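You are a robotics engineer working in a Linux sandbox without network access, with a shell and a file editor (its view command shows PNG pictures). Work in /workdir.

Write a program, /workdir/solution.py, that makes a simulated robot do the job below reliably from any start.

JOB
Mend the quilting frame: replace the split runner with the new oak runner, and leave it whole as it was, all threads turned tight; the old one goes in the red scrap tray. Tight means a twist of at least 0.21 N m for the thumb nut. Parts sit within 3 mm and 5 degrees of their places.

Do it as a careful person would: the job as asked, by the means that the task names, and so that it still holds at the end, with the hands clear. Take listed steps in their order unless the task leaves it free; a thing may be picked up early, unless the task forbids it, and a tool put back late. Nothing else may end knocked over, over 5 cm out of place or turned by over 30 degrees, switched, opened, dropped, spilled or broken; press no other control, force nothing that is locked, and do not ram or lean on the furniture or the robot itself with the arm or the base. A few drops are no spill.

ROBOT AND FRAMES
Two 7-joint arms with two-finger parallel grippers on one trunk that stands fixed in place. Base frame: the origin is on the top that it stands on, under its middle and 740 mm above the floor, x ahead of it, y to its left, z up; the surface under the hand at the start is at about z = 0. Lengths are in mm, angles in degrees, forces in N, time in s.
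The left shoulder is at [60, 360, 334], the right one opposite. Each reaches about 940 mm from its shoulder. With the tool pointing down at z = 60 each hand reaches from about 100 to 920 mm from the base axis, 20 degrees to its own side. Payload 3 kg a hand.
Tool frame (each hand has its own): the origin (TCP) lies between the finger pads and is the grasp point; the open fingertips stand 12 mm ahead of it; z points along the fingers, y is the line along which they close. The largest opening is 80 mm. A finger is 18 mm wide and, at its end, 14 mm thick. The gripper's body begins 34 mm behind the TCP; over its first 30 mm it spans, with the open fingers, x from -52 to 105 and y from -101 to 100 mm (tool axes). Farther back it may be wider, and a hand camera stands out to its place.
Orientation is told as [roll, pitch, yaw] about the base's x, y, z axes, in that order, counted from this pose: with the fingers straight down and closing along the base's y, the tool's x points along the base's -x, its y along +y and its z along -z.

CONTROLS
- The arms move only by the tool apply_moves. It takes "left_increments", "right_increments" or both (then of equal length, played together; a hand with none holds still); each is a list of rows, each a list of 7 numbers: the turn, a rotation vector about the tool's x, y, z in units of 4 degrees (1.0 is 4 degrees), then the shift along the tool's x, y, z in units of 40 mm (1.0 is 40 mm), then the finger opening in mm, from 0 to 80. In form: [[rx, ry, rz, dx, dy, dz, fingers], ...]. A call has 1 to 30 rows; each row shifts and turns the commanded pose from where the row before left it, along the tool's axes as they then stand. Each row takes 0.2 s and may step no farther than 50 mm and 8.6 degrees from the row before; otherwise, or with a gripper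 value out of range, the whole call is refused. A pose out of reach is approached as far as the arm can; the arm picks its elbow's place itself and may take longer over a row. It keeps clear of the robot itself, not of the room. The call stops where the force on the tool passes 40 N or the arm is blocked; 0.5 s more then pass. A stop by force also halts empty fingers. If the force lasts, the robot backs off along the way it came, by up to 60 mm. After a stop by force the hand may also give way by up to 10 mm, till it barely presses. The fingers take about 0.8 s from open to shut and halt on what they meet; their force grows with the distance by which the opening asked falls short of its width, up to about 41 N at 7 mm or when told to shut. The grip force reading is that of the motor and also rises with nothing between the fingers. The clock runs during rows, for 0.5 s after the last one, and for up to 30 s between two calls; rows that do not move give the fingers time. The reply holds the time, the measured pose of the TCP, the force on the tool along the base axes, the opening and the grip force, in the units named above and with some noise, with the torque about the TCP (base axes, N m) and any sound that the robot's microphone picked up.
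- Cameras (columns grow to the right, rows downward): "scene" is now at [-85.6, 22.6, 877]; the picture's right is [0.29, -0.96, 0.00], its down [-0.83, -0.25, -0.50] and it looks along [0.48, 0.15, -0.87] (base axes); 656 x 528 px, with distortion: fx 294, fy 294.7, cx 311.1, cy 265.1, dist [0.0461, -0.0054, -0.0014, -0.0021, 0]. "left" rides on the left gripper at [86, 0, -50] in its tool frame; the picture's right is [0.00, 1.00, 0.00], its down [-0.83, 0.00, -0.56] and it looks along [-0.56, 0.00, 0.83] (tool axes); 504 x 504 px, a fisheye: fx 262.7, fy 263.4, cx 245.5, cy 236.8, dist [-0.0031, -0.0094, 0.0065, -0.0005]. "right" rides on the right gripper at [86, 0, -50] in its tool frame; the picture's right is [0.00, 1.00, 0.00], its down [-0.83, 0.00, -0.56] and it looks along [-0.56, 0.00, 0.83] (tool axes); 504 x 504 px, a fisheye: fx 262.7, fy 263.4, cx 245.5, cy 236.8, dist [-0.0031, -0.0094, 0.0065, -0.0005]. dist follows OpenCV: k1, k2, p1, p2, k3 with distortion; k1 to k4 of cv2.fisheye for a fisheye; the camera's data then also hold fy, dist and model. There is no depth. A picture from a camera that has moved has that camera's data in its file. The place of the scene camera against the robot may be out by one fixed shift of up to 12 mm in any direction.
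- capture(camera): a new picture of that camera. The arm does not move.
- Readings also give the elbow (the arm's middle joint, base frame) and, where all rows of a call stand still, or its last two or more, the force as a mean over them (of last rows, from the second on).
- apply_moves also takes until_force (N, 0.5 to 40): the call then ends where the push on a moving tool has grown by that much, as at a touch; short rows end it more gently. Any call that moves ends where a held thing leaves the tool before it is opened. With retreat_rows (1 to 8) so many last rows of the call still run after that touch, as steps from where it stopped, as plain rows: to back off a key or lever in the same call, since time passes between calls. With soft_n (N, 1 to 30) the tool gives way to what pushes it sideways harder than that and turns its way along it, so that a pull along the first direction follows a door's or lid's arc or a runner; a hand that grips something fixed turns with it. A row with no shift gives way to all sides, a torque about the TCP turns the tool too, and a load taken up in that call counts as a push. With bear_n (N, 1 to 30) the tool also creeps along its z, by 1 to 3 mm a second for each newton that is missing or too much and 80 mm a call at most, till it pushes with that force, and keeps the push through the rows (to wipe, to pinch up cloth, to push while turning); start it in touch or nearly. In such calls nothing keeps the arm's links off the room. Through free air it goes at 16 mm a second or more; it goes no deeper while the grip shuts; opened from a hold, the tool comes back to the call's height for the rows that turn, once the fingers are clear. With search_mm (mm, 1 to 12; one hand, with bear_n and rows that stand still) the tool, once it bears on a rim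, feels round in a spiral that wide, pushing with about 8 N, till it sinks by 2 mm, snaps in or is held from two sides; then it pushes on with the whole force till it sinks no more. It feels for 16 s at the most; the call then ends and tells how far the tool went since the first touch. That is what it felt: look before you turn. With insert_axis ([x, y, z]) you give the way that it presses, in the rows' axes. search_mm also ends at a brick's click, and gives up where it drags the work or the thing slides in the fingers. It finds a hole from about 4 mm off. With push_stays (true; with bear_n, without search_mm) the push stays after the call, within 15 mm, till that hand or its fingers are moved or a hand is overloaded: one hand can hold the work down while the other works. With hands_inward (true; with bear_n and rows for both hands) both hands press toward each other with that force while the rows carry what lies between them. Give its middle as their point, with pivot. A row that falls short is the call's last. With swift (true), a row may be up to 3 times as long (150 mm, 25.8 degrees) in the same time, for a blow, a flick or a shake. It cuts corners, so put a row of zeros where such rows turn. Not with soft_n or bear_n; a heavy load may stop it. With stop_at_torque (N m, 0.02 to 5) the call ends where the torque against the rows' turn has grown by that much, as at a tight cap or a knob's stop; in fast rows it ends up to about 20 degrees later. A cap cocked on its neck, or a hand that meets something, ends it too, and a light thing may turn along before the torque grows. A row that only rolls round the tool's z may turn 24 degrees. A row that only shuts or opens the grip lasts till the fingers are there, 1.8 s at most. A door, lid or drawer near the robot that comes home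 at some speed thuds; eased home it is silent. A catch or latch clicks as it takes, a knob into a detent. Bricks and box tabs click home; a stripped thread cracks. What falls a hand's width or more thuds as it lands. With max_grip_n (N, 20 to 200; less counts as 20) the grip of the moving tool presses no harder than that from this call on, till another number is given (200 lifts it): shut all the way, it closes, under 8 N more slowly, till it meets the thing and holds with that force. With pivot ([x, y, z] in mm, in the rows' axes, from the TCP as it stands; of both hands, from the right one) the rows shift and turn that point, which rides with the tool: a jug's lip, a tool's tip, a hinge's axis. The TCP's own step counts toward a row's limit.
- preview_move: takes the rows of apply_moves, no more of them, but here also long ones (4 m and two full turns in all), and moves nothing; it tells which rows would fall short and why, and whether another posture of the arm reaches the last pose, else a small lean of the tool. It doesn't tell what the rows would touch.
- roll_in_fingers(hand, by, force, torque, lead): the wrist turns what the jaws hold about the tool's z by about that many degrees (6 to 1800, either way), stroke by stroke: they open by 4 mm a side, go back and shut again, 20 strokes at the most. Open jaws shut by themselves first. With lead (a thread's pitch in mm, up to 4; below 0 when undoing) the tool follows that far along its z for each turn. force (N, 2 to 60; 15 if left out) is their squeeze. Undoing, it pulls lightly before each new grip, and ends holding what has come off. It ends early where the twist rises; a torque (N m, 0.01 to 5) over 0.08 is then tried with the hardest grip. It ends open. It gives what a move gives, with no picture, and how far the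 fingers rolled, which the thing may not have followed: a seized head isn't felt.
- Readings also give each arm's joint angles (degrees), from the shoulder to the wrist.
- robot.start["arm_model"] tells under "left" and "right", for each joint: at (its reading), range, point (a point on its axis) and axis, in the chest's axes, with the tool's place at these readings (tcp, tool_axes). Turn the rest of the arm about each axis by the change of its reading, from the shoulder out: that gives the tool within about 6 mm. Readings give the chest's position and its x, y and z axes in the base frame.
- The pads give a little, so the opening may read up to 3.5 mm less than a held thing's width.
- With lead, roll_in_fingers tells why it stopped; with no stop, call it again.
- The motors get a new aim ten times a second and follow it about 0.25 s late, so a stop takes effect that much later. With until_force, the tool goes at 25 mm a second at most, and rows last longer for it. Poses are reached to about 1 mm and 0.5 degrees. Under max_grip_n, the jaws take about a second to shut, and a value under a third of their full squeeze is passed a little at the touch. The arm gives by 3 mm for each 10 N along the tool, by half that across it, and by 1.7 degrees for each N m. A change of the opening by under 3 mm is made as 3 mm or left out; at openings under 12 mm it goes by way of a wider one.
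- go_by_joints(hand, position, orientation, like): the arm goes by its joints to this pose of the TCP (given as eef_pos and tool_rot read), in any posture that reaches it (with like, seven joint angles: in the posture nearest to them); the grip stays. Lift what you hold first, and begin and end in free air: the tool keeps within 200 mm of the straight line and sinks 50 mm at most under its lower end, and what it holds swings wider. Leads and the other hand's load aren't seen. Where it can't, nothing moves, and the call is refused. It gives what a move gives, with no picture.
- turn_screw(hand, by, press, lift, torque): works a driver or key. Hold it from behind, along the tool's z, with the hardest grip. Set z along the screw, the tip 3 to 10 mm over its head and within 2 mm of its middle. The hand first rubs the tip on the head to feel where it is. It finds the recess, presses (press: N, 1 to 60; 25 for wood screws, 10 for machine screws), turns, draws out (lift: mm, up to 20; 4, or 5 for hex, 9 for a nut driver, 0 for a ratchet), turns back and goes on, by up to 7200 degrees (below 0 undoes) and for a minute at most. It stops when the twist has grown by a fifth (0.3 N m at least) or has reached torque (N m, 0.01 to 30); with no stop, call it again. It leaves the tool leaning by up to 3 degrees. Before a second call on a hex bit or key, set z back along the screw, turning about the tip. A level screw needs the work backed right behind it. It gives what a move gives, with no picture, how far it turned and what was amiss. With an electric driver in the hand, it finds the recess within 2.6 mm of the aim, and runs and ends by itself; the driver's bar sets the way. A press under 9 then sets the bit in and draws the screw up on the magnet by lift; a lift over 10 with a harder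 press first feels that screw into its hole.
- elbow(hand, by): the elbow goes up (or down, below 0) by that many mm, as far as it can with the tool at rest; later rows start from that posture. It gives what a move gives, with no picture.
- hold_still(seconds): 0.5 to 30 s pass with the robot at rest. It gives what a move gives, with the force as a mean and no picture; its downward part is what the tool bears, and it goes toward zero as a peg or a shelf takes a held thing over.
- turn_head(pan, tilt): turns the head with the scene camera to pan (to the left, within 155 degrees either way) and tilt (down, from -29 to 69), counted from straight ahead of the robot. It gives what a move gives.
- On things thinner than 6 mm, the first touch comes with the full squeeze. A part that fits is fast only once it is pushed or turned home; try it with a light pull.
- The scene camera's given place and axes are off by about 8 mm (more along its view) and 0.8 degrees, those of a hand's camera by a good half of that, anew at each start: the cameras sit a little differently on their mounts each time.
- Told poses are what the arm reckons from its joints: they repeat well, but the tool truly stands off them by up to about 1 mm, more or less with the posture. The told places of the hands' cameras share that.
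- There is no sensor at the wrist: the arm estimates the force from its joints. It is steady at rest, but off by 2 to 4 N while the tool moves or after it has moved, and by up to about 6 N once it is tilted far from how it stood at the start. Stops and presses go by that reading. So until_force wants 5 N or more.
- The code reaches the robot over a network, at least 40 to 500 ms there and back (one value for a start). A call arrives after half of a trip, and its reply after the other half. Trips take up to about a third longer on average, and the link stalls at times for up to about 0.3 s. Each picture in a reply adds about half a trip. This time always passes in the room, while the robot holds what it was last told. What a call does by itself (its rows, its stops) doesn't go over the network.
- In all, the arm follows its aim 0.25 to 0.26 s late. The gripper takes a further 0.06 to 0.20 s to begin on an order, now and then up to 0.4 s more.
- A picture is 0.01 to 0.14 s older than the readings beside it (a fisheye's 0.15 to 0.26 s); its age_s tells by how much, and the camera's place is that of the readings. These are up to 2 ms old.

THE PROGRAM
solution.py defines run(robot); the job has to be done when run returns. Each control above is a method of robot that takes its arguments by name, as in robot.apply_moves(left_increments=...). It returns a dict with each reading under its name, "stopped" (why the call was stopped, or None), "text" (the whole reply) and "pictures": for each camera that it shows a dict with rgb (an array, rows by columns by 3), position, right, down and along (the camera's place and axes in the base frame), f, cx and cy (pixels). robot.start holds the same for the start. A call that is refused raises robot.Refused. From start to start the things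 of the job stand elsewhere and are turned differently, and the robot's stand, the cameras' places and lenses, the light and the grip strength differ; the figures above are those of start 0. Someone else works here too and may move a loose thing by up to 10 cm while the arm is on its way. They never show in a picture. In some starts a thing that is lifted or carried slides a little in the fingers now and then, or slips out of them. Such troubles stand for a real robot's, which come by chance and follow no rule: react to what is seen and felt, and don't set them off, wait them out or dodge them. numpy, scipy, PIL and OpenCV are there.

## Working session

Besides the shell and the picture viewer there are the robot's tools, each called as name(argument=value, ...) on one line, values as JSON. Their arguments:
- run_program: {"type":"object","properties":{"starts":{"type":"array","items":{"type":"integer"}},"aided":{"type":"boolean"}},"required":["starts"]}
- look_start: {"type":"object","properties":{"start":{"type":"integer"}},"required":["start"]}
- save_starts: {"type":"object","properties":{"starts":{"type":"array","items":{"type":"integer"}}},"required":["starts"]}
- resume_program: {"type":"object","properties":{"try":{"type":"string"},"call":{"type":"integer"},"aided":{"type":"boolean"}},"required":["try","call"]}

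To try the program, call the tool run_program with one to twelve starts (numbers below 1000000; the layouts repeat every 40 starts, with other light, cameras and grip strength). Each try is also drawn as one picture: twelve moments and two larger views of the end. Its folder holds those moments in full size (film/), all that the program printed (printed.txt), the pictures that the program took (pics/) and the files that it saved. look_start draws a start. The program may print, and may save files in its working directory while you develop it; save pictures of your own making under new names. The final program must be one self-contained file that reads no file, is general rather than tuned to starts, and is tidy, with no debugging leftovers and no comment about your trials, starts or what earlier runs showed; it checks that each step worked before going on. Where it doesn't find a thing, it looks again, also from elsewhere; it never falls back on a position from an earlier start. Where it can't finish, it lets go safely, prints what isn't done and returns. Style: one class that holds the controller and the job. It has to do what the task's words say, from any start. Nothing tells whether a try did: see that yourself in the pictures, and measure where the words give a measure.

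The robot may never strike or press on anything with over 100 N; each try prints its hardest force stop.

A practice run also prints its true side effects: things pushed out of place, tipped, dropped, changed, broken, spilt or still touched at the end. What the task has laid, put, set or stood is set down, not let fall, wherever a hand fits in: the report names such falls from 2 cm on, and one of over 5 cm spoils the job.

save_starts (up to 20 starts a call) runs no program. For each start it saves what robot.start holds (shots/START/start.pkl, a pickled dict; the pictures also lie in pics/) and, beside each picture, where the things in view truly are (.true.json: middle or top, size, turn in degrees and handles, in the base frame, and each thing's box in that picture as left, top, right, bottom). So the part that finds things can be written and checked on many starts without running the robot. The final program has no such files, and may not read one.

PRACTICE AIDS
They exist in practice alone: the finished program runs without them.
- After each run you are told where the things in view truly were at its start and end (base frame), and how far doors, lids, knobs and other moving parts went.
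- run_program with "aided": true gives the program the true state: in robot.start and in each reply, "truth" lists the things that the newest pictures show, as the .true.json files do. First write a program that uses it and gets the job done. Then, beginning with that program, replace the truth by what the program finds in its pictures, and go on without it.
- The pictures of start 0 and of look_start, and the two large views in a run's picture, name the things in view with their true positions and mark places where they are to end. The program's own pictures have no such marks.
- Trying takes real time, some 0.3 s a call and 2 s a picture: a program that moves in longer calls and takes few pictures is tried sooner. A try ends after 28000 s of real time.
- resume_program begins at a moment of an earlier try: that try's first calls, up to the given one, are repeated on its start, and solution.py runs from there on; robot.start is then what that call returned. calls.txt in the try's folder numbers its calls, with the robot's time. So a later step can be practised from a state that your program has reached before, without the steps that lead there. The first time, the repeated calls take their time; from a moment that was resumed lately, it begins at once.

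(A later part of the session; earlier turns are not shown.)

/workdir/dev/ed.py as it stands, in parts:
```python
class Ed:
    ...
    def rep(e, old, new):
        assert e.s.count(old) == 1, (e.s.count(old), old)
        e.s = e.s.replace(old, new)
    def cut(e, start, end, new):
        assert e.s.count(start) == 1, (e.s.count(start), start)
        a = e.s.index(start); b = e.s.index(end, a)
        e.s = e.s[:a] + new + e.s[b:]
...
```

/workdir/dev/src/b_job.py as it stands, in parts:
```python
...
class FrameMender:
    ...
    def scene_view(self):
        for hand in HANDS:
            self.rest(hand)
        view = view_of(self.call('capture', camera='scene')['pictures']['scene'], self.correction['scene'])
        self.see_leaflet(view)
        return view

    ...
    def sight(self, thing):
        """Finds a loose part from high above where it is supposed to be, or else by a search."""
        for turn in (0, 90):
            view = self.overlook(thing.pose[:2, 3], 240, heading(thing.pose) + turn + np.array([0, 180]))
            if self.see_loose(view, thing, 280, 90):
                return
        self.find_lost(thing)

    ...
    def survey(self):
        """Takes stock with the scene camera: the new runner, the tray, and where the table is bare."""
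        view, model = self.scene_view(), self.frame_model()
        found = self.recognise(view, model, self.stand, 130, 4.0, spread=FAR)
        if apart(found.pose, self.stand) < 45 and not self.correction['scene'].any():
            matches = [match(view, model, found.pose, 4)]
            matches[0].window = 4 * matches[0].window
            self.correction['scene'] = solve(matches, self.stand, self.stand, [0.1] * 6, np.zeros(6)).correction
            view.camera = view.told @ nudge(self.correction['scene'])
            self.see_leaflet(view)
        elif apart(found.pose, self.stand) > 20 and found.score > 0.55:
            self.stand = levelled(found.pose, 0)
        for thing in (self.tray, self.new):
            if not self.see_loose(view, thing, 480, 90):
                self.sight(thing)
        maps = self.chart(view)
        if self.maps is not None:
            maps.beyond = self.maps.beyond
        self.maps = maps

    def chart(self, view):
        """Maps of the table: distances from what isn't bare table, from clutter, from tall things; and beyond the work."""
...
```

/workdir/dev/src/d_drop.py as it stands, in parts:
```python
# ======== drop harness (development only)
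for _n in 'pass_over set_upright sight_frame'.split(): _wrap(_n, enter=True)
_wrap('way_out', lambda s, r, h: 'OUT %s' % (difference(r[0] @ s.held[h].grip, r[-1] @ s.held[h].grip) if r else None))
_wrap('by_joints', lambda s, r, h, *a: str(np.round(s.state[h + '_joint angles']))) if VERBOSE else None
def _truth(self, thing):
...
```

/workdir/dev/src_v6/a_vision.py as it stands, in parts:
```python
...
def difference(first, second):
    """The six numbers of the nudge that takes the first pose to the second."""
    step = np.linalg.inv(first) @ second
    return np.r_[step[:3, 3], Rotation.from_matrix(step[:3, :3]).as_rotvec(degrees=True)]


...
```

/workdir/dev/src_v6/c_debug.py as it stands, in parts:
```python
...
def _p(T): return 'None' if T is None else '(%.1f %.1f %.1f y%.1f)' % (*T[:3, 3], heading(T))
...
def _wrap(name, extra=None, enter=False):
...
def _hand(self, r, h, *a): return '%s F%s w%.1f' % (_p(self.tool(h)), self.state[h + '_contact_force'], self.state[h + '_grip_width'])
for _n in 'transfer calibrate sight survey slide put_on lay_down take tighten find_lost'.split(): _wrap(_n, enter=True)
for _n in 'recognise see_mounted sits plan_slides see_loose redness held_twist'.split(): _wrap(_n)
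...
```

resume_program(try="014_start1", call=234, aided=true)

```text
start 1: the program ran to its end; ended at 771 s after 193 calls; force stops 0; side effects: none; picture: runs/018_start1/film.png
truly, at the start (base frame, mm): frame stand middle [331.0, -171.0, 48.0], turned -43.0 degrees; oak runner middle [384.0, -114.0, 59.0], turned -43.0 degrees; oak runner middle [594.0, 30.0, 9.0], turned 89.0 degrees; frame stretcher middle [240.0, -86.0, 75.0], turned 47.0 degrees; frame stretcher middle [423.0, -256.0, 75.0], turned 47.0 degrees; thumb nut middle [186.0, -143.0, 90.0], turned -43.0 degrees; thumb nut middle [293.0, -29.0, 90.0], turned -43.0 degrees; thumb nut middle [370.0, -314.0, 90.0], turned -43.0 degrees; thumb nut middle [476.0, -199.0, 90.0], turned -43.0 degrees; split runner middle [278.0, -228.0, 59.0], turned -43.0 degrees; scrap tray top [696.0, 17.0, 4.0], turned 7.0 degrees; red scrap tray middle [696.0, 17.0, 11.0], turned 7.0 degrees; quilting frame leaflet middle [659.0, 331.0, 133.0], turned -1.0 degrees; blue doll quilt middle [988.0, 148.0, 22.0], its own corners [[986.0, 60.0, 3.0], [923.0, 177.0, 3.0], [1006.0, 267.0, 9.0], [975.0, 142.0, 72.0]], 27% lying open
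truly, at the end (base frame, mm): frame stand middle [371.0, -129.0, 48.0], turned -43.0 degrees; oak runner middle [424.0, -72.0, 59.0], turned -43.0 degrees; oak runner middle [692.0, -309.0, 9.0], turned 25.0 degrees; frame stretcher middle [280.0, -43.0, 75.0], turned 47.0 degrees; frame stretcher middle [462.0, -214.0, 75.0], turned 47.0 degrees; thumb nut middle [226.0, -100.0, 90.0], turned -43.0 degrees; thumb nut middle [333.0, 14.0, 90.0], turned -43.0 degrees; thumb nut middle [409.0, -271.0, 90.0], turned -43.0 degrees; thumb nut middle [515.0, -157.0, 90.0], turned -43.0 degrees; split runner middle [318.0, -186.0, 59.0], turned -43.0 degrees; scrap tray top [696.0, 17.0, 4.0], turned 7.0 degrees
Setback: there is no room to lay stretcher 1 down.
The frame is mended.
```

```bash
cd /workdir/runs/018_start1; grep -a -v -E "recognise|see_frame|see_mounted" trace.txt | cut -c1-200 | head -120
```

```text
  391.2 #3   see_leaflet view -> None (657.5 320.0 0.0 y-0.9)
  391.2 #3   >calibrate right
  398.8 #6    redness view (370.3 -125.5 3.9 y-42.6) -> 0.22 
  403.6 #9    redness view (367.7 -127.3 4.5 y-42.6) -> 0.27 
  409.1 #12   redness view (367.7 -131.9 4.2 y-42.6) -> 0.24 
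  414.1 #15   redness view (371.4 -132.1 4.1 y-42.7) -> 0.17 
  419.7 #18   redness view (372.9 -129.8 4.2 y-42.6) -> 0.20 
  419.7 #18  calibrate -> True 
  419.7 #18  >survey
  427.4 #20   see_leaflet view -> None (657.5 320.0 0.0 y-0.9)
  427.4 #20   see_leaflet view -> None (655.0 327.5 0.0 y-0.9)
  427.4 #20   see_loose view scrap tray 480 90 -> True 
  427.4 #20   see_loose view new runner 480 90 -> False 
  427.4 #20   >sight new runner
  435.1 #23    see_loose view new runner 280 90 -> False 
  440.8 #26    see_loose view new runner 280 90 -> False 
  440.8 #26    >find_lost new runner
CAND ['r90 fit(132.2 171.1 -0.7 y-105.7) s0.80 n379 d0.34', 'r90 fit(114.6 108.4 -0.6 y-105.7) s0.59 n307 d1.33']
  460.0 #35    find_lost -> None 
FOUND #35 new runner roll 90 (132.2 171.1 -0.7 y-105.7) [-0. -0.] mid [132. 171.  14.] truth [133.0, 171.0, 15.0] size [300.0, 30.0, 18.0] yaw -106.0 tilt 90 err 1.0
  460.0 #35   sight -> None 
  460.0 #35  survey -> None 
  460.0 #35  plan_slides f -> [] 
Setback: there is no room to lay stretcher 1 down.
  494.8 #37  see_leaflet view -> None (655.0 327.5 0.0 y-0.9)
  494.8 #37  >survey
  494.8 #38   see_leaflet view -> None (657.5 327.5 0.0 y-0.9)
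  494.8 #38   see_loose view scrap tray 480 90 -> True 
  494.8 #38   see_loose view new runner 480 90 -> True 
  494.8 #38  survey -> None 
  494.8 #38  plan_slides f -> [] 
  494.8 #38  keep_spot stretcher 1 -> None (550.7 10.8 0.0 y114.4)
  494.8 #38  keep_spot stretcher 2 -> None (290.7 130.8 0.0 y69.4)
  494.8 #38  keep_spot thumb nut 1 -> None (630.7 -249.2 0.0 y0.0)
  494.8 #38  keep_spot thumb nut 2 -> None (710.7 -229.2 0.0 y0.0)
  494.8 #38  keep_spot thumb nut 3 -> None (210.7 110.8 0.0 y0.0)
  494.8 #38  keep_spot thumb nut 4 -> None (190.7 10.8 0.0 y0.0)
  494.8 #38  >transfer new runner spot
  494.8 #38   >take new runner spot
  494.8 #38    keep_spot new runner -> None (810.7 -249.2 0.0 y46.9)
  517.1 #42    see_loose view new runner -> True 
  520.7 #46    see_loose view new runner -> True 
  527.0 #52    settle right (127.6 154.2 46.5 y74.3) -> None [ 0.29  0.02  0.03  0.27  0.01 -0.02]
  529.4 #53    touch_down right 30.55 8.00 -> 30.82 (127.4 154.9 30.8 y74.3) F[-3.0, -0.5, 0.3] w44.4
  531.5 #56    follow view new runner -> None [-19.48  -0.32 -31.14  -0.16  -0.17  -0.06] looks [-19.48  -0.31 -30.86  -0.17  -0.02  -0.07]
  531.5 #56    way_out right -> [] OUT None
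  533.3 #57    draw_off right (127.4 154.3 42.8 y74.2) 8.00 -> None (127.4 153.8 42.6 y74.2) F[-1.5, -1.6, -2.8] w17.2
  535.0 #58   take -> right 
  535.0 #58   >set_upright right
  535.0 #58    >lay_down right spot
  535.0 #58     keep_spot new runner -> None (810.7 -249.2 0.0 y46.9)
  549.0 #63     follow view new runner -> None [-19.48  -0.32 -31.14  -0.16  -0.17  -0.06] looks [-19.48  -0.31 -30.86  -0.17  -0.02  -0.07]
  558.0 #66     touch_down right 25.08 -> 30.74 (798.4 -263.6 30.7 y46.8) F[-2.3, -0.6, 0.7] w17.2
  559.6 #67     let_go right 0.00 -> None (798.4 -263.6 30.7 y46.8) F[-2.0, -0.8, 0.9] w25.2
  561.6 #70     see_loose view new runner 40 -> True 
  561.6 #70    lay_down -> None 
  564.3 #73    see_loose view new runner -> True 
  567.1 #75    settle right (811.1 -249.5 47.1 y46.7) -> None [-0.15 -0.05 -0.51  0.19  0.04 -0.08]
  569.8 #76    touch_down right 31.15 8.00 -> 30.46 (810.9 -249.7 30.5 y46.9) F[-2.8, -1.6, 1.4] w44.4
  574.8 #79    >find_lost new runner
CAND ['r0 fit(824.1 -263.9 -0.3 y46.8) s0.95 n611 d0.25', 'r180 fit(823.9 -263.9 -0.6 y46.8) s0.93 n485 d0.22']
  593.7 #89    find_lost -> None 
FOUND #89 new runner roll 0 (824.1 -263.9 -0.3 y46.8) [-1. -0.] mid [ 824. -264.    9.] truth [824.0, -263.0, 9.0] size [300.0, 30.0, 18.0] yaw -133.0 tilt 0 err 0.9
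  593.7 #89   set_upright -> None 
  593.7 #89   >take new runner spot
  593.7 #89    keep_spot new runner -> None (690.1 -309.3 0.0 y24.5)
  629.7 #93    see_loose view new runner -> True 
  633.4 #97    see_loose view new runner -> True 
  642.3 #106   settle right (823.7 -263.7 35.7 y46.7) -> None [-0.14 -0.04  0.75 -0.03 -0.01  0.1 ]
  644.8 #107   touch_down right 19.69 8.00 -> 19.94 (823.8 -264.0 19.9 y46.6) F[-2.0, -1.1, 1.6] w44.4
  647.4 #110   follow view new runner -> None [  0.06   0.27 -19.13  -0.09  -0.15   0.09] looks [  0.06   0.19 -19.09  -0.37  -0.18   0.08]
  647.4 #110   way_out right -> [] OUT None
  649.2 #111   draw_off right (823.9 -263.9 31.6 y46.6) 8.00 -> None (823.7 -263.8 31.4 y46.6) F[-1.4, -1.5, -0.6] w29.2
  650.9 #112  take -> right 
  650.9 #112  >lay_down right spot
  650.9 #112   keep_spot new runner -> None (690.1 -309.3 0.0 y24.5)
  656.0 #115   follow view new runner -> None [  0.06   0.27 -19.13  -0.09  -0.15   0.09] looks [  0.06   0.19 -19.09  -0.37  -0.18   0.08]
  665.2 #118   touch_down right 13.13 -> 19.50 (690.2 -309.5 19.5 y24.3) F[-1.3, 0.8, 0.7] w29.2
  666.3 #119   let_go right 0.00 -> None (690.2 -309.5 19.4 y24.3) F[-1.6, 0.8, 0.8] w37.2
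  668.4 #122   see_loose view new runner 40 -> True 
  668.4 #122  lay_down -> None 
  668.4 #122 transfer -> None 
  668.4 #122 >transfer new runner spot
  668.4 #122  >take new runner spot
  668.4 #122   keep_spot new runner -> None (690.1 -309.3 0.0 y24.5)
  676.1 #127   see_loose view new runner -> True 
  679.8 #131   see_loose view new runner -> True 
  689.7 #141   settle right (561.9 -367.4 35.9 y24.4) -> None [-0.16  0.05 -0.44  0.05  0.03  0.1 ]
  692.4 #142   touch_down right 19.86 8.00 -> 20.21 (561.7 -367.3 20.2 y24.3) F[-2.5, 0.0, 1.3] w44.4
  694.5 #145   follow view new runner -> None [140.19   0.23 -19.5    0.05  -0.     0.01] looks [140.36   0.22 -19.21   0.06  -0.17   0.  ]
  694.5 #145   way_out right -> [] OUT None
  696.3 #146   draw_off right (561.8 -367.0 32.1 y24.3) 8.00 -> None (561.6 -367.2 32.3 y24.3) F[-1.5, -0.3, -2.1] w29.2
  698.0 #147  take -> right 
  698.0 #147  >lay_down right spot
  698.0 #147   keep_spot new runner -> None (690.1 -309.3 0.0 y24.5)
  705.9 #150   follow view new runner -> None [140.19   0.23 -19.5    0.05  -0.     0.01] looks [140.36   0.22 -19.21   0.06  -0.17   0.  ]
  715.1 #153   touch_down right 13.51 -> 20.36 (818.4 -249.9 20.4 y-155.4) F[-2.5, -1.0, 1.7] w29.2
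  716.1 #154   let_go right 0.00 -> None (817.0 -250.8 20.1 y-155.4) F[-1.7, -0.9, 0.4] w37.2
  718.4 #157   see_loose view new runner 40 -> True 
  718.4 #157  lay_down -> None 
  718.4 #157 transfer -> None 
  718.4 #157 >transfer new runner spot
  718.4 #157  >take new runner spot
  718.4 #157   keep_spot new runner -> None (690.1 -309.3 0.0 y24.5)
  729.8 #162   see_loose view new runner -> True 
  733.4 #166   see_loose view new runner -> True 
  740.8 #173   settle right (817.0 -251.4 35.2 y24.6) -> None [ 0.04  0.26 -0.16 -0.    0.1  -0.06]
  743.3 #174   touch_down right 19.24 8.00 -> 19.60 (816.8 -251.6 19.6 y24.7) F[-2.7, 0.0, 1.6] w44.4
  745.9 #177   follow view new runner -> None [139.83  -0.36 -18.65  -0.17  -0.22  -0.04] looks [139.88  -0.44 -18.24  -0.35  -0.44  -0.06]
  745.9 #177   way_out right -> [] OUT None
  747.7 #178   draw_off right (816.8 -251.7 31.7 y24.6) 8.00 -> None (817.6 -251.5 31.6 y24.6) F[-3.0, -0.2, -1.5] w29.2
  749.4 #179  take -> right 
  749.4 #179  >lay_down right spot
  749.4 #179   keep_spot new runner -> None (690.1 -309.3 0.0 y24.5)
  753.1 #182   follow view new runner -> None [139.83  -0.36 -18.65  -0.17  -0.22  -0.04] looks [139.88  -0.44 -18.24  -0.35  -0.44  -0.06]
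  762.1 #185   touch_down right 13.19 -> 19.73 (819.1 -250.8 19.7 y24.6) F[-3.1, -1.3, 2.5] w29.2
  763.2 #186   let_go right 0.00 -> None (818.0 -251.6 19.6 y24.6) F[-1.4, -0.5, 1.0] w37.2
  765.3 #189   see_loose view new runner 40 -> True 
  765.3 #189  lay_down -> None 
  765.3 #189 transfer -> None 
```

```bash
cd /workdir/dev; python3 - <<'E'
from ed import Ed
with Ed() as e:
    e.rep("""                self.sight(thing)
        maps = self.chart(view)""", """                self.sight(thing)
                view = self.scene_view()
        maps = self.chart(view)""")
with Ed('/workdir/dev/src/c_debug.py') as e:
    e.rep("for _n in 'transfer calibrate sight survey slide put_on lay_down take tighten find_lost'.split(): _wrap(_n, enter=True)",
          "for _n in 'transfer calibrate sight survey slide put_on lay_down take tighten pass_over set_upright sight_frame'.split(): _wrap(_n, enter=True)\n_wrap('find_lost', lambda s, r, t: 'LOST r%d %s' % (t.form.roll, _p(t.pose)), enter=True)\n_wrap('way_out', lambda s, r, h: 'OUT %s' % (difference(r[0] @ s.held[h].grip, r[-1] @ s.held[h].grip) if r else None))")
with Ed('/workdir/dev/src/d_drop.py') as e:
    e.cut("for _n in 'pass_over", "_wrap('by_joints'", "")
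E
./build.sh
```

```text
1763 ../solution.py
```

run_program(starts=[120,121,122,123,124,125,126,127,128,129,130,131])

```text
start 120: the program ran to its end; ended at 1445 s after 734 calls; force stops 0; side effects: none; picture: runs/019_start120/film.png
truly, at the start (base frame, mm): frame stand middle [427.0, 360.0, 48.0], turned -137.0 degrees; oak runner middle [480.0, 303.0, 59.0], turned -137.0 degrees; oak runner middle [366.0, -37.0, 9.0], turned 4.0 degrees; frame stretcher middle [518.0, 445.0, 75.0], turned -47.0 degrees; frame stretcher middle [335.0, 274.0, 75.0], turned -47.0 degrees; thumb nut middle [465.0, 502.0, 90.0], turned -137.0 degrees; thumb nut middle [571.0, 388.0, 90.0], turned -137.0 degrees; thumb nut middle [282.0, 332.0, 90.0], turned -137.0 degrees; thumb nut middle [388.0, 217.0, 90.0], turned -137.0 degrees; split runner middle [374.0, 417.0, 59.0], turned -137.0 degrees; scrap tray top [380.0, -169.0, 4.0], turned -91.0 degrees; quilting frame leaflet middle [679.0, -114.0, 133.0], turned -91.0 degrees; red doll quilt middle [474.0, 724.0, 19.0], its own corners [[468.0, 718.0, 3.0], [554.0, 779.0, 14.0], [522.0, 641.0, 30.0], [394.0, 636.0, 3.0]], 34% lying open
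truly, at the end (base frame, mm): frame stand middle [424.0, 359.0, 48.0], turned -138.0 degrees; oak runner middle [477.0, 302.0, 59.0], turned -137.0 degrees; oak runner middle [372.0, 416.0, 59.0], turned 43.0 degrees; frame stretcher middle [517.0, 445.0, 75.0], turned -47.0 degrees; frame stretcher middle [333.0, 275.0, 75.0], turned -47.0 degrees; thumb nut middle [464.0, 501.0, 90.0], turned -125.0 degrees; thumb nut middle [569.0, 386.0, 90.0], turned 173.0 degrees; thumb nut middle [280.0, 332.0, 90.0], turned 5.0 degrees; thumb nut middle [385.0, 217.0, 90.0], turned -20.0 degrees; split runner middle [383.0, -165.0, 13.0], turned 179.0 degrees; scrap tray top [380.0, -169.0, 4.0], turned -91.0 degrees
thumb nut 1 holds 0.36 N m
thumb nut 2 holds 0.30 N m
thumb nut 3 holds 0.41 N m
thumb nut 4 holds 0.37 N m
The frame is mended.

start 121: the program ran to its end; ended at 1408 s after 840 calls; force stops 0; side effects: none; picture: runs/019_start121/film.png
truly, at the start (base frame, mm): frame stand middle [331.0, -171.0, 48.0], turned -43.0 degrees; oak runner middle [384.0, -114.0, 59.0], turned -43.0 degrees; oak runner middle [594.0, 30.0, 9.0], turned 89.0 degrees; frame stretcher middle [240.0, -86.0, 75.0], turned 47.0 degrees; frame stretcher middle [423.0, -256.0, 75.0], turned 47.0 degrees; thumb nut middle [186.0, -143.0, 90.0], turned -43.0 degrees; thumb nut middle [293.0, -29.0, 90.0], turned -43.0 degrees; thumb nut middle [370.0, -314.0, 90.0], turned -43.0 degrees; thumb nut middle [476.0, -199.0, 90.0], turned -43.0 degrees; split runner middle [278.0, -228.0, 59.0], turned -43.0 degrees; scrap tray top [696.0, 17.0, 4.0], turned 7.0 degrees; quilting frame leaflet middle [659.0, 331.0, 133.0], turned -1.0 degrees; red scrap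 tray middle [696.0, 17.0, 11.0], turned 7.0 degrees
truly, at the end (base frame, mm): frame stand middle [330.0, -170.0, 48.0], turned -43.0 degrees; oak runner middle [383.0, -113.0, 59.0], turned -43.0 degrees; oak runner middle [276.0, -226.0, 59.0], turned 137.0 degrees; frame stretcher middle [238.0, -83.0, 75.0], turned 47.0 degrees; frame stretcher middle [421.0, -255.0, 75.0], turned 47.0 degrees; thumb nut middle [185.0, -141.0, 90.0], turned 149.0 degrees; thumb nut middle [292.0, -27.0, 90.0], turned -166.0 degrees; thumb nut middle [367.0, -312.0, 90.0], turned 65.0 degrees; thumb nut middle [474.0, -199.0, 90.0], turned 82.0 degrees; split runner middle [695.0, 14.0, 13.0], turned -84.0 degrees; scrap tray top [696.0, 17.0, 4.0], turned 7.0 degrees
thumb nut 1 holds 0.31 N m
thumb nut 2 holds 0.29 N m
thumb nut 3 holds 0.50 N m
thumb nut 4 holds 0.44 N m
The frame is mended.

start 122: the program ran to its end; ended at 2143 s after 979 calls; force stops 0; side effects: none; picture: runs/019_start122/film.png
truly, at the start (base frame, mm): frame stand middle [342.0, -70.0, 48.0], turned -10.0 degrees; oak runner middle [356.0, 7.0, 59.0], turned -10.0 degrees; oak runner middle [609.0, -9.0, 9.0], turned 89.0 degrees; frame stretcher middle [219.0, -48.0, 75.0], turned 80.0 degrees; frame stretcher middle [466.0, -92.0, 75.0], turned 80.0 degrees; thumb nut middle [206.0, -125.0, 90.0], turned -10.0 degrees; thumb nut middle [233.0, 29.0, 90.0], turned -10.0 degrees; thumb nut middle [452.0, -168.0, 90.0], turned -10.0 degrees; thumb nut middle [479.0, -15.0, 90.0], turned -10.0 degrees; split runner middle [329.0, -147.0, 59.0], turned -10.0 degrees; scrap tray top [715.0, 16.0, 4.0], turned 6.0 degrees; quilting frame leaflet middle [651.0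, 327.0, 133.0], turned 4.0 degrees; red scrap tray middle [715.0, 16.0, 11.0], turned 6.0 degrees
truly, at the end (base frame, mm): frame stand middle [342.0, -70.0, 48.0], turned -11.0 degrees; oak runner middle [357.0, 6.0, 59.0], turned -11.0 degrees; oak runner middle [327.0, -147.0, 59.0], turned -11.0 degrees; frame stretcher middle [219.0, -47.0, 75.0], turned 79.0 degrees; frame stretcher middle [464.0, -94.0, 75.0], turned 79.0 degrees; thumb nut middle [356.0, 13.0, 8.0], turned -162.0 degrees; thumb nut middle [234.0, 30.0, 90.0], turned 79.0 degrees; thumb nut middle [451.0, -170.0, 90.0], turned -70.0 degrees; thumb nut middle [479.0, -16.0, 90.0], turned -79.0 degrees; split runner middle [712.0, 18.0, 13.0], turned 95.0 degrees; scrap tray top [715.0, 16.0, 4.0], turned 6.0 degrees
Setback: thumb nut 4 slipped out of the fingers.
Setback: stretcher 1 slipped out of the fingers.
thumb nut 1 holds 0.49 N m
thumb nut 2 holds 0.35 N m
thumb nut 3 holds 0.29 N m
Setback: thumb nut 4 was not found.
Setback: thumb nut 4 was not found.
Not done: put thumb nut 4 on; tighten thumb nut 4; leave the frame where it stood.

start 123: the program ran to its end; ended at 1431 s after 936 calls; force stops 0; side effects: none; picture: runs/019_start123/film.png
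truly, at the start (base frame, mm): frame stand middle [286.0, 25.0, 48.0], turned 39.0 degrees; oak runner middle [237.0, 86.0, 59.0], turned 39.0 degrees; oak runner middle [609.0, 12.0, 9.0], turned 84.0 degrees; frame stretcher middle [189.0, -54.0, 75.0], turned 129.0 degrees; frame stretcher middle [383.0, 104.0, 75.0], turned 129.0 degrees; thumb nut middle [238.0, -114.0, 90.0], turned 39.0 degrees; thumb nut middle [140.0, 7.0, 90.0], turned 39.0 degrees; thumb nut middle [432.0, 43.0, 90.0], turned 39.0 degrees; thumb nut middle [334.0, 164.0, 90.0], turned 39.0 degrees; split runner middle [335.0, -35.0, 59.0], turned 39.0 degrees; scrap tray top [718.0, 32.0, 4.0], turned 1.0 degrees; quilting frame leaflet middle [692.0, 322.0, 133.0], turned -1.0 degrees; red scrap tray middle [718.0, 32.0, 11.0], turned 1.0 degrees
truly, at the end (base frame, mm): frame stand middle [284.0, 24.0, 48.0], turned 39.0 degrees; oak runner middle [236.0, 84.0, 59.0], turned 39.0 degrees; oak runner middle [333.0, -37.0, 59.0], turned 39.0 degrees; frame stretcher middle [187.0, -54.0, 75.0], turned 129.0 degrees; frame stretcher middle [382.0, 101.0, 75.0], turned 129.0 degrees; thumb nut middle [236.0, -115.0, 90.0], turned 173.0 degrees; thumb nut middle [138.0, 6.0, 90.0], turned 10.0 degrees; thumb nut middle [431.0, 41.0, 90.0], turned -127.0 degrees; thumb nut middle [333.0, 163.0, 90.0], turned 98.0 degrees; split runner middle [718.0, 34.0, 13.0], turned 91.0 degrees; scrap tray top [718.0, 32.0, 4.0], turned 1.0 degrees
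thumb nut 1 holds 0.36 N m
thumb nut 2 holds 0.28 N m
thumb nut 3 holds 0.28 N m
thumb nut 4 holds 0.37 N m
The frame is mended.

start 124: the program ran to its end; ended at 1434 s after 865 calls; force stops 0; side effects: none; picture: runs/019_start124/film.png
truly, at the start (base frame, mm): frame stand middle [232.0, 117.0, 48.0], turned 10.0 degrees; oak runner middle [219.0, 193.0, 59.0], turned 10.0 degrees; oak runner middle [468.0, 342.0, 9.0], turned 129.0 degrees; frame stretcher middle [109.0, 96.0, 75.0], turned 100.0 degrees; frame stretcher middle [356.0, 138.0, 75.0], turned 100.0 degrees; thumb nut middle [122.0, 19.0, 90.0], turned 10.0 degrees; thumb nut middle [96.0, 172.0, 90.0], turned 10.0 degrees; thumb nut middle [369.0, 61.0, 90.0], turned 10.0 degrees; thumb nut middle [342.0, 215.0, 90.0], turned 10.0 degrees; split runner middle [245.0, 40.0, 59.0], turned 10.0 degrees; scrap tray top [561.0, 449.0, 4.0], turned 37.0 degrees; quilting frame leaflet middle [306.0, 626.0, 133.0], turned 47.0 degrees; red scrap tray middle [561.0, 449.0, 11.0], turned 37.0 degrees
truly, at the end (base frame, mm): frame stand middle [230.0, 117.0, 48.0], turned 10.0 degrees; oak runner middle [217.0, 194.0, 59.0], turned 10.0 degrees; oak runner middle [244.0, 40.0, 59.0], turned 10.0 degrees; frame stretcher middle [108.0, 96.0, 75.0], turned 100.0 degrees; frame stretcher middle [353.0, 138.0, 75.0], turned 100.0 degrees; thumb nut middle [121.0, 19.0, 90.0], turned 134.0 degrees; thumb nut middle [94.0, 173.0, 90.0], turned 66.0 degrees; thumb nut middle [367.0, 62.0, 90.0], turned -20.0 degrees; thumb nut middle [340.0, 216.0, 90.0], turned 179.0 degrees; split runner middle [561.0, 446.0, 13.0], turned 126.0 degrees; scrap tray top [561.0,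 449.0, 4.0], turned 37.0 degrees
thumb nut 1 holds 0.35 N m
thumb nut 2 holds 0.31 N m
Setback: thumb nut 3 slipped out of the fingers.
thumb nut 3 holds 0.53 N m
thumb nut 4 holds 0.29 N m
The frame is mended.

start 125: the program ran to its end; ended at 1696 s after 839 calls; force stops 0; side effects: none; picture: runs/019_start125/film.png
truly, at the start (base frame, mm): frame stand middle [319.0, 359.0, 48.0], turned -74.0 degrees; oak runner middle [394.0, 381.0, 59.0], turned -74.0 degrees; oak runner middle [263.0, -19.0, 9.0], turned 3.0 degrees; frame stretcher middle [284.0, 479.0, 75.0], turned 16.0 degrees; frame stretcher middle [355.0, 239.0, 75.0], turned 16.0 degrees; thumb nut middle [209.0, 457.0, 90.0], turned -74.0 degrees; thumb nut middle [359.0, 501.0, 90.0], turned -74.0 degrees; thumb nut middle [280.0, 217.0, 90.0], turned -74.0 degrees; thumb nut middle [430.0, 261.0, 90.0], turned -74.0 degrees; split runner middle [245.0, 337.0, 59.0], turned -74.0 degrees; scrap tray top [270.0, -164.0, 4.0], turned -102.0 degrees; quilting frame leaflet middle [577.0, -141.0, 133.0], turned -92.0 degrees; red scrap tray middle [270.0, -164.0, 11.0], turned -102.0 degrees; red doll quilt middle [374.0, 724.0, 19.0], its own corners [[368.0, 718.0, 3.0], [454.0, 779.0, 14.0], [422.0, 641.0, 30.0], [294.0, 636.0, 3.0]], 34% lying open
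truly, at the end (base frame, mm): frame stand middle [319.0, 357.0, 48.0], turned -72.0 degrees; oak runner middle [393.0, 381.0, 59.0], turned -72.0 degrees; oak runner middle [245.0, 333.0, 59.0], turned 108.0 degrees; frame stretcher middle [280.0, 477.0, 75.0], turned 18.0 degrees; frame stretcher middle [357.0, 239.0, 75.0], turned 18.0 degrees; thumb nut middle [207.0, 453.0, 90.0], turned 62.0 degrees; thumb nut middle [355.0, 500.0, 90.0], turned 56.0 degrees; thumb nut middle [282.0, 215.0, 90.0], turned -77.0 degrees; thumb nut middle [431.0, 262.0, 90.0], turned -61.0 degrees; split runner middle [270.0, -160.0, 13.0], turned 168.0 degrees; scrap tray top [270.0, -164.0, 4.0], turned -102.0 degrees
Setback: thumb nut 1 slipped out of the fingers.
thumb nut 1 holds 0.34 N m
thumb nut 2 holds 0.32 N m
thumb nut 3 holds 0.30 N m
thumb nut 4 holds 0.33 N m
The frame is mended.

start 126: the program ran to its end; ended at 1624 s after 958 calls; force stops 0; side effects: none; picture: runs/019_start126/film.png
truly, at the start (base frame, mm): frame stand middle [238.0, -67.0, 48.0], turned -23.0 degrees; oak runner middle [269.0, 5.0, 59.0], turned -23.0 degrees; oak runner middle [583.0, 6.0, 9.0], turned 89.0 degrees; frame stretcher middle [123.0, -18.0, 75.0], turned 67.0 degrees; frame stretcher middle [353.0, -116.0, 75.0], turned 67.0 degrees; thumb nut middle [92.0, -89.0, 90.0], turned -23.0 degrees; thumb nut middle [154.0, 54.0, 90.0], turned -23.0 degrees; thumb nut middle [322.0, -188.0, 90.0], turned -23.0 degrees; thumb nut middle [384.0, -44.0, 90.0], turned -23.0 degrees; split runner middle [207.0, -139.0, 59.0], turned -23.0 degrees; scrap tray top [712.0, 22.0, 4.0], turned -1.0 degrees; quilting frame leaflet middle [687.0, 330.0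, 133.0], turned -2.0 degrees; red scrap tray middle [712.0, 22.0, 11.0], turned -1.0 degrees
truly, at the end (base frame, mm): frame stand middle [240.0, -65.0, 48.0], turned -24.0 degrees; oak runner middle [271.0, 5.0, 59.0], turned -24.0 degrees; oak runner middle [208.0, -136.0, 59.0], turned -24.0 degrees; frame stretcher middle [125.0, -14.0, 75.0], turned 66.0 degrees; frame stretcher middle [353.0, -117.0, 75.0], turned 65.0 degrees; thumb nut middle [94.0, -85.0, 90.0], turned -161.0 degrees; thumb nut middle [158.0, 57.0, 90.0], turned 162.0 degrees; thumb nut middle [322.0, -188.0, 90.0], turned -51.0 degrees; thumb nut middle [386.0, -46.0, 90.0], turned 146.0 degrees; split runner middle [709.0, 22.0, 13.0], turned -92.0 degrees; scrap tray top [712.0, 22.0, 4.0], turned -1.0 degrees
Setback: stretcher 1 slipped out of the fingers.
thumb nut 1 holds 0.49 N m
thumb nut 2 holds 0.42 N m
thumb nut 3 holds 0.28 N m
thumb nut 4 holds 0.36 N m
The frame is mended.

start 127: the program ran to its end; ended at 1670 s after 806 calls; force stops 0; side effects: none; picture: runs/019_start127/film.png
truly, at the start (base frame, mm): frame stand middle [363.0, 16.0, 48.0], turned 2.0 degrees; oak runner middle [361.0, 94.0, 59.0], turned 2.0 degrees; oak runner middle [482.0, 361.0, 9.0], turned 143.0 degrees; frame stretcher middle [238.0, 12.0, 75.0], turned 92.0 degrees; frame stretcher middle [488.0, 20.0, 75.0], turned 92.0 degrees; thumb nut middle [241.0, -66.0, 90.0], turned 2.0 degrees; thumb nut middle [236.0, 90.0, 90.0], turned 2.0 degrees; thumb nut middle [490.0, -58.0, 90.0], turned 2.0 degrees; thumb nut middle [486.0, 98.0, 90.0], turned 2.0 degrees; split runner middle [366.0, -62.0, 59.0], turned 2.0 degrees; scrap tray top [550.0, 441.0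, 4.0], turned 45.0 degrees; red scrap tray middle [550.0, 441.0, 11.0], turned 45.0 degrees; quilting frame leaflet middle [317.0, 632.0, 133.0], turned 42.0 degrees; blue doll quilt middle [665.0, 732.0, 22.0], its own corners [[726.0, 669.0, 3.0], [599.0, 707.0, 3.0], [594.0, 829.0, 9.0], [661.0, 719.0, 72.0]], 27% lying open
truly, at the end (base frame, mm): frame stand middle [360.0, 16.0, 48.0], turned 2.0 degrees; oak runner middle [358.0, 94.0, 59.0], turned 2.0 degrees; oak runner middle [362.0, -62.0, 59.0], turned 2.0 degrees; frame stretcher middle [235.0, 12.0, 75.0], turned 92.0 degrees; frame stretcher middle [484.0, 20.0, 75.0], turned 92.0 degrees; thumb nut middle [237.0, -66.0, 90.0], turned -121.0 degrees; thumb nut middle [233.0, 90.0, 90.0], turned 120.0 degrees; thumb nut middle [487.0, -58.0, 90.0], turned -111.0 degrees; thumb nut middle [482.0, 98.0, 90.0], turned -150.0 degrees; split runner middle [550.0, 436.0, 13.0], turned -45.0 degrees; scrap tray top [550.0, 441.0, 4.0], turned 45.0 degrees
thumb nut 1 holds 0.33 N m
thumb nut 2 holds 0.32 N m
thumb nut 3 holds 0.29 N m
thumb nut 4 holds 0.35 N m
The frame is mended.

start 128: the program ran to its end; ended at 1440 s after 830 calls; force stops 0; side effects: none; picture: runs/019_start128/film.png
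truly, at the start (base frame, mm): frame stand middle [262.0, 67.0, 48.0], turned 3.0 degrees; oak runner middle [258.0, 145.0, 59.0], turned 3.0 degrees; oak runner middle [477.0, 13.0, 9.0], turned 95.0 degrees; frame stretcher middle [137.0, 61.0, 75.0], turned 93.0 degrees; frame stretcher middle [387.0, 73.0, 75.0], turned 93.0 degrees; thumb nut middle [141.0, -17.0, 90.0], turned 3.0 degrees; thumb nut middle [133.0, 139.0, 90.0], turned 3.0 degrees; thumb nut middle [391.0, -4.0, 90.0], turned 3.0 degrees; thumb nut middle [383.0, 151.0, 90.0], turned 3.0 degrees; split runner middle [266.0, -11.0, 59.0], turned 3.0 degrees; scrap tray top [609.0, 28.0, 4.0], turned 8.0 degrees; quilting frame leaflet middle [586.0, 329.0, 133.0], turned 1.0 degrees; red scrap tray middle [609.0, 28.0, 11.0], turned 8.0 degrees
truly, at the end (base frame, mm): frame stand middle [261.0, 66.0, 48.0], turned 3.0 degrees; oak runner middle [258.0, 144.0, 59.0], turned 3.0 degrees; oak runner middle [266.0, -12.0, 59.0], turned 3.0 degrees; frame stretcher middle [137.0, 59.0, 75.0], turned 93.0 degrees; frame stretcher middle [386.0, 73.0, 75.0], turned 93.0 degrees; thumb nut middle [141.0, -18.0, 90.0], turned 11.0 degrees; thumb nut middle [132.0, 138.0, 90.0], turned -89.0 degrees; thumb nut middle [390.0, -5.0, 90.0], turned 75.0 degrees; thumb nut middle [382.0, 151.0, 90.0], turned -169.0 degrees; split runner middle [605.0, 24.0, 13.0], turned 98.0 degrees; scrap tray top [609.0, 28.0, 4.0], turned 8.0 degrees
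thumb nut 1 holds 0.31 N m
thumb nut 2 holds 0.30 N m
thumb nut 3 holds 0.28 N m
thumb nut 4 holds 0.28 N m
The frame is mended.

start 129: the program ran to its end; ended at 1702 s after 991 calls; force stops 0; side effects: none; picture: runs/019_start129/film.png
truly, at the start (base frame, mm): frame stand middle [228.0, 25.0, 48.0], turned -64.0 degrees; oak runner middle [298.0, 60.0, 59.0], turned -64.0 degrees; oak runner middle [577.0, -6.0, 9.0], turned 76.0 degrees; frame stretcher middle [172.0, 137.0, 75.0], turned 26.0 degrees; frame stretcher middle [283.0, -87.0, 75.0], turned 26.0 degrees; thumb nut middle [102.0, 102.0, 90.0], turned -64.0 degrees; thumb nut middle [242.0, 171.0, 90.0], turned -64.0 degrees; thumb nut middle [214.0, -122.0, 90.0], turned -64.0 degrees; thumb nut middle [353.0, -52.0, 90.0], turned -64.0 degrees; split runner middle [158.0, -10.0, 59.0], turned -64.0 degrees; scrap tray top [696.0, 18.0, 4.0], turned -2.0 degrees; quilting frame leaflet middle [667.0, 330.0, 133.0], turned -4.0 degrees; red scrap tray middle [696.0, 18.0, 11.0], turned -2.0 degrees
truly, at the end (base frame, mm): frame stand middle [230.0, 28.0, 48.0], turned -65.0 degrees; oak runner middle [301.0, 61.0, 59.0], turned -65.0 degrees; oak runner middle [159.0, -4.0, 59.0], turned 115.0 degrees; frame stretcher middle [177.0, 142.0, 75.0], turned 25.0 degrees; frame stretcher middle [282.0, -85.0, 75.0], turned 25.0 degrees; thumb nut middle [107.0, 109.0, 90.0], turned -129.0 degrees; thumb nut middle [248.0, 174.0, 90.0], turned -44.0 degrees; thumb nut middle [212.0, -118.0, 90.0], turned -36.0 degrees; thumb nut middle [353.0, -53.0, 90.0], turned 163.0 degrees; split runner middle [692.0, 16.0, 13.0], turned -91.0 degrees; scrap tray top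 [696.0, 18.0, 4.0], turned -2.0 degrees
Setback: thumb nut 3 slipped out of the fingers.
Setback: stretcher 2 slipped out of the fingers.
Setback: stretcher 2 slipped out of the fingers.
thumb nut 1 holds 0.33 N m
thumb nut 2 holds 0.30 N m
thumb nut 3 holds 0.31 N m
thumb nut 4 holds 0.49 N m
The frame is mended.

start 130: the program ran to its end; ended at 1579 s after 934 calls; force stops 0; side effects: none; picture: runs/019_start130/film.png
truly, at the start (base frame, mm): frame stand middle [504.0, 341.0, 48.0], turned -85.0 degrees; oak runner middle [581.0, 348.0, 59.0], turned -85.0 degrees; oak runner middle [351.0, -46.0, 9.0], turned -5.0 degrees; frame stretcher middle [492.0, 465.0, 75.0], turned 5.0 degrees; frame stretcher middle [515.0, 216.0, 75.0], turned 5.0 degrees; thumb nut middle [415.0, 458.0, 90.0], turned -85.0 degrees; thumb nut middle [570.0, 472.0, 90.0], turned -85.0 degrees; thumb nut middle [437.0, 209.0, 90.0], turned -85.0 degrees; thumb nut middle [593.0, 223.0, 90.0], turned -85.0 degrees; split runner middle [426.0, 334.0, 59.0], turned -85.0 degrees; scrap tray top [367.0, -163.0, 4.0], turned -86.0 degrees; quilting frame leaflet middle [675.0, -103.0, 133.0], turned -87.0 degrees; red scrap tray middle [367.0, -163.0, 11.0], turned -86.0 degrees; red doll quilt middle [474.0, 724.0, 19.0], its own corners [[468.0, 718.0, 3.0], [554.0, 779.0, 14.0], [522.0, 641.0, 30.0], [394.0, 636.0, 3.0]], 34% lying open
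truly, at the end (base frame, mm): frame stand middle [504.0, 339.0, 48.0], turned -86.0 degrees; oak runner middle [582.0, 345.0, 59.0], turned -86.0 degrees; oak runner middle [426.0, 334.0, 59.0], turned 94.0 degrees; frame stretcher middle [496.0, 464.0, 75.0], turned 4.0 degrees; frame stretcher middle [513.0, 215.0, 75.0], turned 4.0 degrees; thumb nut middle [418.0, 459.0, 90.0], turned -172.0 degrees; thumb nut middle [573.0, 469.0, 90.0], turned 63.0 degrees; thumb nut middle [435.0, 209.0, 90.0], turned 139.0 degrees; thumb nut middle [590.0, 220.0, 90.0], turned -148.0 degrees; split runner middle [368.0, -160.0, 13.0], turned -175.0 degrees; scrap tray top [367.0, -163.0, 4.0], turned -86.0 degrees
Setback: new runner slipped out of the fingers.
thumb nut 1 holds 0.30 N m
thumb nut 2 holds 0.37 N m
thumb nut 3 holds 0.45 N m
thumb nut 4 holds 0.26 N m
The frame is mended.

start 131: the program ran to its end; ended at 1368 s after 847 calls; force stops 0; side effects: none; picture: runs/019_start131/film.png
truly, at the start (base frame, mm): frame stand middle [240.0, -109.0, 48.0], turned -54.0 degrees; oak runner middle [303.0, -63.0, 59.0], turned -54.0 degrees; oak runner middle [572.0, -1.0, 9.0], turned 82.0 degrees; frame stretcher middle [166.0, -8.0, 75.0], turned 36.0 degrees; frame stretcher middle [314.0, -210.0, 75.0], turned 36.0 degrees; thumb nut middle [103.0, -54.0, 90.0], turned -54.0 degrees; thumb nut middle [229.0, 38.0, 90.0], turned -54.0 degrees; thumb nut middle [251.0, -256.0, 90.0], turned -54.0 degrees; thumb nut middle [377.0, -164.0, 90.0], turned -54.0 degrees; split runner middle [177.0, -155.0, 59.0], turned -54.0 degrees; scrap tray top [707.0, 21.0, 4.0], turned 6.0 degrees; quilting frame leaflet middle [650.0, 342.0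, 133.0], turned 0.0 degrees; red scrap tray middle [707.0, 21.0, 11.0], turned 6.0 degrees; blue doll quilt middle [988.0, 148.0, 22.0], its own corners [[986.0, 60.0, 3.0], [923.0, 177.0, 3.0], [1006.0, 267.0, 9.0], [975.0, 142.0, 72.0]], 27% lying open
truly, at the end (base frame, mm): frame stand middle [242.0, -106.0, 48.0], turned -55.0 degrees; oak runner middle [305.0, -62.0, 59.0], turned -55.0 degrees; oak runner middle [177.0, -151.0, 59.0], turned 125.0 degrees; frame stretcher middle [169.0, -4.0, 75.0], turned 35.0 degrees; frame stretcher middle [313.0, -209.0, 75.0], turned 35.0 degrees; thumb nut middle [106.0, -49.0, 90.0], turned 68.0 degrees; thumb nut middle [234.0, 41.0, 90.0], turned 16.0 degrees; thumb nut middle [249.0, -254.0, 90.0], turned 90.0 degrees; thumb nut middle [377.0, -164.0, 90.0], turned 33.0 degrees; split runner middle [706.0, 19.0, 13.0], turned -84.0 degrees; scrap tray top [707.0, 21.0, 4.0], turned 6.0 degrees
thumb nut 1 holds 0.35 N m
thumb nut 2 holds 0.31 N m
thumb nut 3 holds 0.33 N m
thumb nut 4 holds 0.33 N m
The frame is mended.
```

```bash
cd /workdir/runs; grep -a -n -E "thumb nut 4|Setback|LOST|>slide|plan_slides|!!" 019_start122/trace.txt | grep -a -v -E "stroke|follow" | cut -c1-190 | head -60; for s in 124 125 126 129 130; do echo == $s; grep -a -B1 -E "Setback" 019_start$s/trace.txt | cut -c1-140; grep -a -E "LOST|OUT \[|>set_up" 019_start$s/trace.txt | cut -c1-200; done
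```

```text
24:   42.7 #20  plan_slides f -> [] 
30:   42.7 #20  keep_spot thumb nut 4 -> None (483.5 129.6 0.0 y0.0)
121:  334.1 #134 >transfer thumb nut 4 spot
122:  334.1 #134  >take thumb nut 4 spot
123:  334.1 #134   keep_spot thumb nut 4 -> None (363.4 109.2 0.0 y0.0)
132:  371.7 #155   see_mounted view thumb nut 4 [1,1,0.10,0.05] -> fit(205.5 -126.6 82.3 y-9.9) s0.74 n37 d0.18 
144:  436.5 #168    see_mounted view thumb nut 4 [2,2,1,0.10] -> fit(205.3 -126.2 89.9 y-9.9) s0.85 n26 d0.67 
145:  436.5 #168   unscrew left thumb nut 4 -> None (205.7 -126.3 106.0 y35.2) F[0.5, -1.4, 0.6] w26.6
147:  439.1 #171   !! apply_moves stopped in row 3 (left hand): the held thing left the tool; the commanded pose is now the measured one []
149:Setback: thumb nut 4 slipped out of the fingers.
150:  440.2 #172 >transfer thumb nut 4 spot
151:  440.2 #172  >take thumb nut 4 spot
152:  440.2 #172   >find_lost thumb nut 4
156:  456.8 #182   find_lost -> None LOST r0 (206.1 -126.3 89.3 y2.3)
157:  456.8 #182   keep_spot thumb nut 4 -> None (363.1 108.9 0.0 y0.0)
159:  483.6 #185   see_loose view thumb nut 4 -> True 
161:  486.6 #189   see_loose view thumb nut 4 -> True 
168:  496.5 #196   keep_spot thumb nut 4 -> None (363.1 108.9 0.0 y0.0)
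173:  512.3 #206   see_loose view thumb nut 4 40 -> True 
288:  712.3 #378   !! apply_moves stopped in row 5 (right hand): the held thing left the tool; the commanded pose is now the measured one []
290:Setback: stretcher 1 slipped out of the fingers.
298:  729.6 #389   find_lost -> None LOST r0 (729.2 -236.5 -0.3 y8.6)
517: 1236.3 #745 >transfer thumb nut 4 seat
518: 1236.3 #745  >take thumb nut 4 seat
520: 1244.1 #750   see_loose view thumb nut 4 -> True 
522: 1247.1 #754   see_loose view thumb nut 4 -> False 
523: 1247.1 #754   >sight thumb nut 4
525: 1254.7 #759    see_loose view thumb nut 4 280 90 -> False 
527: 1258.9 #762    see_loose view thumb nut 4 280 90 -> False 
528: 1258.9 #762    >find_lost thumb nut 4
532: 1271.3 #771    find_lost -> None LOST r0 (357.5 12.1 -0.5 y0.6)
535: 1303.8 #776   see_loose view thumb nut 4 -> False 
536: 1303.8 #776   >sight thumb nut 4
538: 1311.3 #780    see_loose view thumb nut 4 280 90 -> False 
540: 1315.5 #783    see_loose view thumb nut 4 280 90 -> False 
541: 1315.5 #783    >find_lost thumb nut 4
578:Setback: thumb nut 4 was not found.
579: 1700.5 #880 >transfer thumb nut 4 seat
580: 1700.5 #880  >take thumb nut 4 seat
581: 1700.5 #880   >find_lost thumb nut 4
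618:Setback: thumb nut 4 was not found.
619:Not done: put thumb nut 4 on; tighten thumb nut 4; leave the frame where it stood.
== 124
 1077.5 #657   let_go right 0 -> None (614.2 113.8 14.9 y-30.0) F[0.8, -0.2, 0.4] w34.1
Setback: thumb nut 3 slipped out of the fingers.
 1092.7 #667   find_lost -> None LOST r0 (641.6 160.0 0.0 y-0.9)
== 125
 1017.5 #504   let_go left 0 -> None (142.8 60.5 15.4 y180.0) F[-0.2, -0.3, 1.8] w34.0
Setback: thumb nut 1 slipped out of the fingers.
 1042.6 #514   find_lost -> None LOST r0 (208.6 25.9 -0.0 y-0.6)
== 126
  762.2 #410   let_go left 0 -> None (345.2 123.9 15.6 y-23.7) F[-0.2, 0.2, 0.3] w35.0
Setback: stretcher 1 slipped out of the fingers.
  781.9 #421   find_lost -> None LOST r0 (356.8 58.6 -0.1 y156.9)
== 129
  418.9 #178   let_go right 0 -> None (280.3 158.2 150.4 y-73.5) F[0.6, -0.3, 0.6] w33.9
Setback: thumb nut 3 slipped out of the fingers.
--
  663.5 #297   let_go right 0 -> None (506.2 -227.8 74.3 y-175.9) F[-1.5, 0.2, 1.8] w35.1
Setback: stretcher 2 slipped out of the fingers.
--
  721.0 #326    let_go right 0 -> None (507.5 -235.2 27.7 y-172.2) F[-0.3, -0.2, 0.6] w35.1
Setback: stretcher 2 slipped out of the fingers.
--
 1031.2 #572   let_go right 0 -> None (606.3 -267.2 109.4 y4.0) F[-0.7, -1.0, -0.5] w35.1
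Setback: stretcher 2 slipped out of the fingers.
  438.0 #187   find_lost -> None LOST r0 (279.5 158.7 89.3 y-0.7)
  681.5 #307   find_lost -> None LOST r0 (507.2 -235.1 -0.3 y7.9)
  739.2 #336   find_lost -> None LOST r0 (507.2 -235.5 -0.2 y7.8)
 1048.2 #582   find_lost -> None LOST r0 (605.5 -265.7 -0.1 y7.0)
== 130
  607.7 #309   let_go left 0 -> None (350.2 -46.4 123.5 y175.1) F[-1.3, 1.6, -3.3] w36.9
Setback: new runner slipped out of the fingers.
  629.1 #319   find_lost -> None LOST r90 (351.8 -43.5 -0.6 y-10.6)
  679.5 #337  >set_upright left
  735.9 #371   find_lost -> None LOST r0 (736.4 383.0 0.4 y94.8)
```

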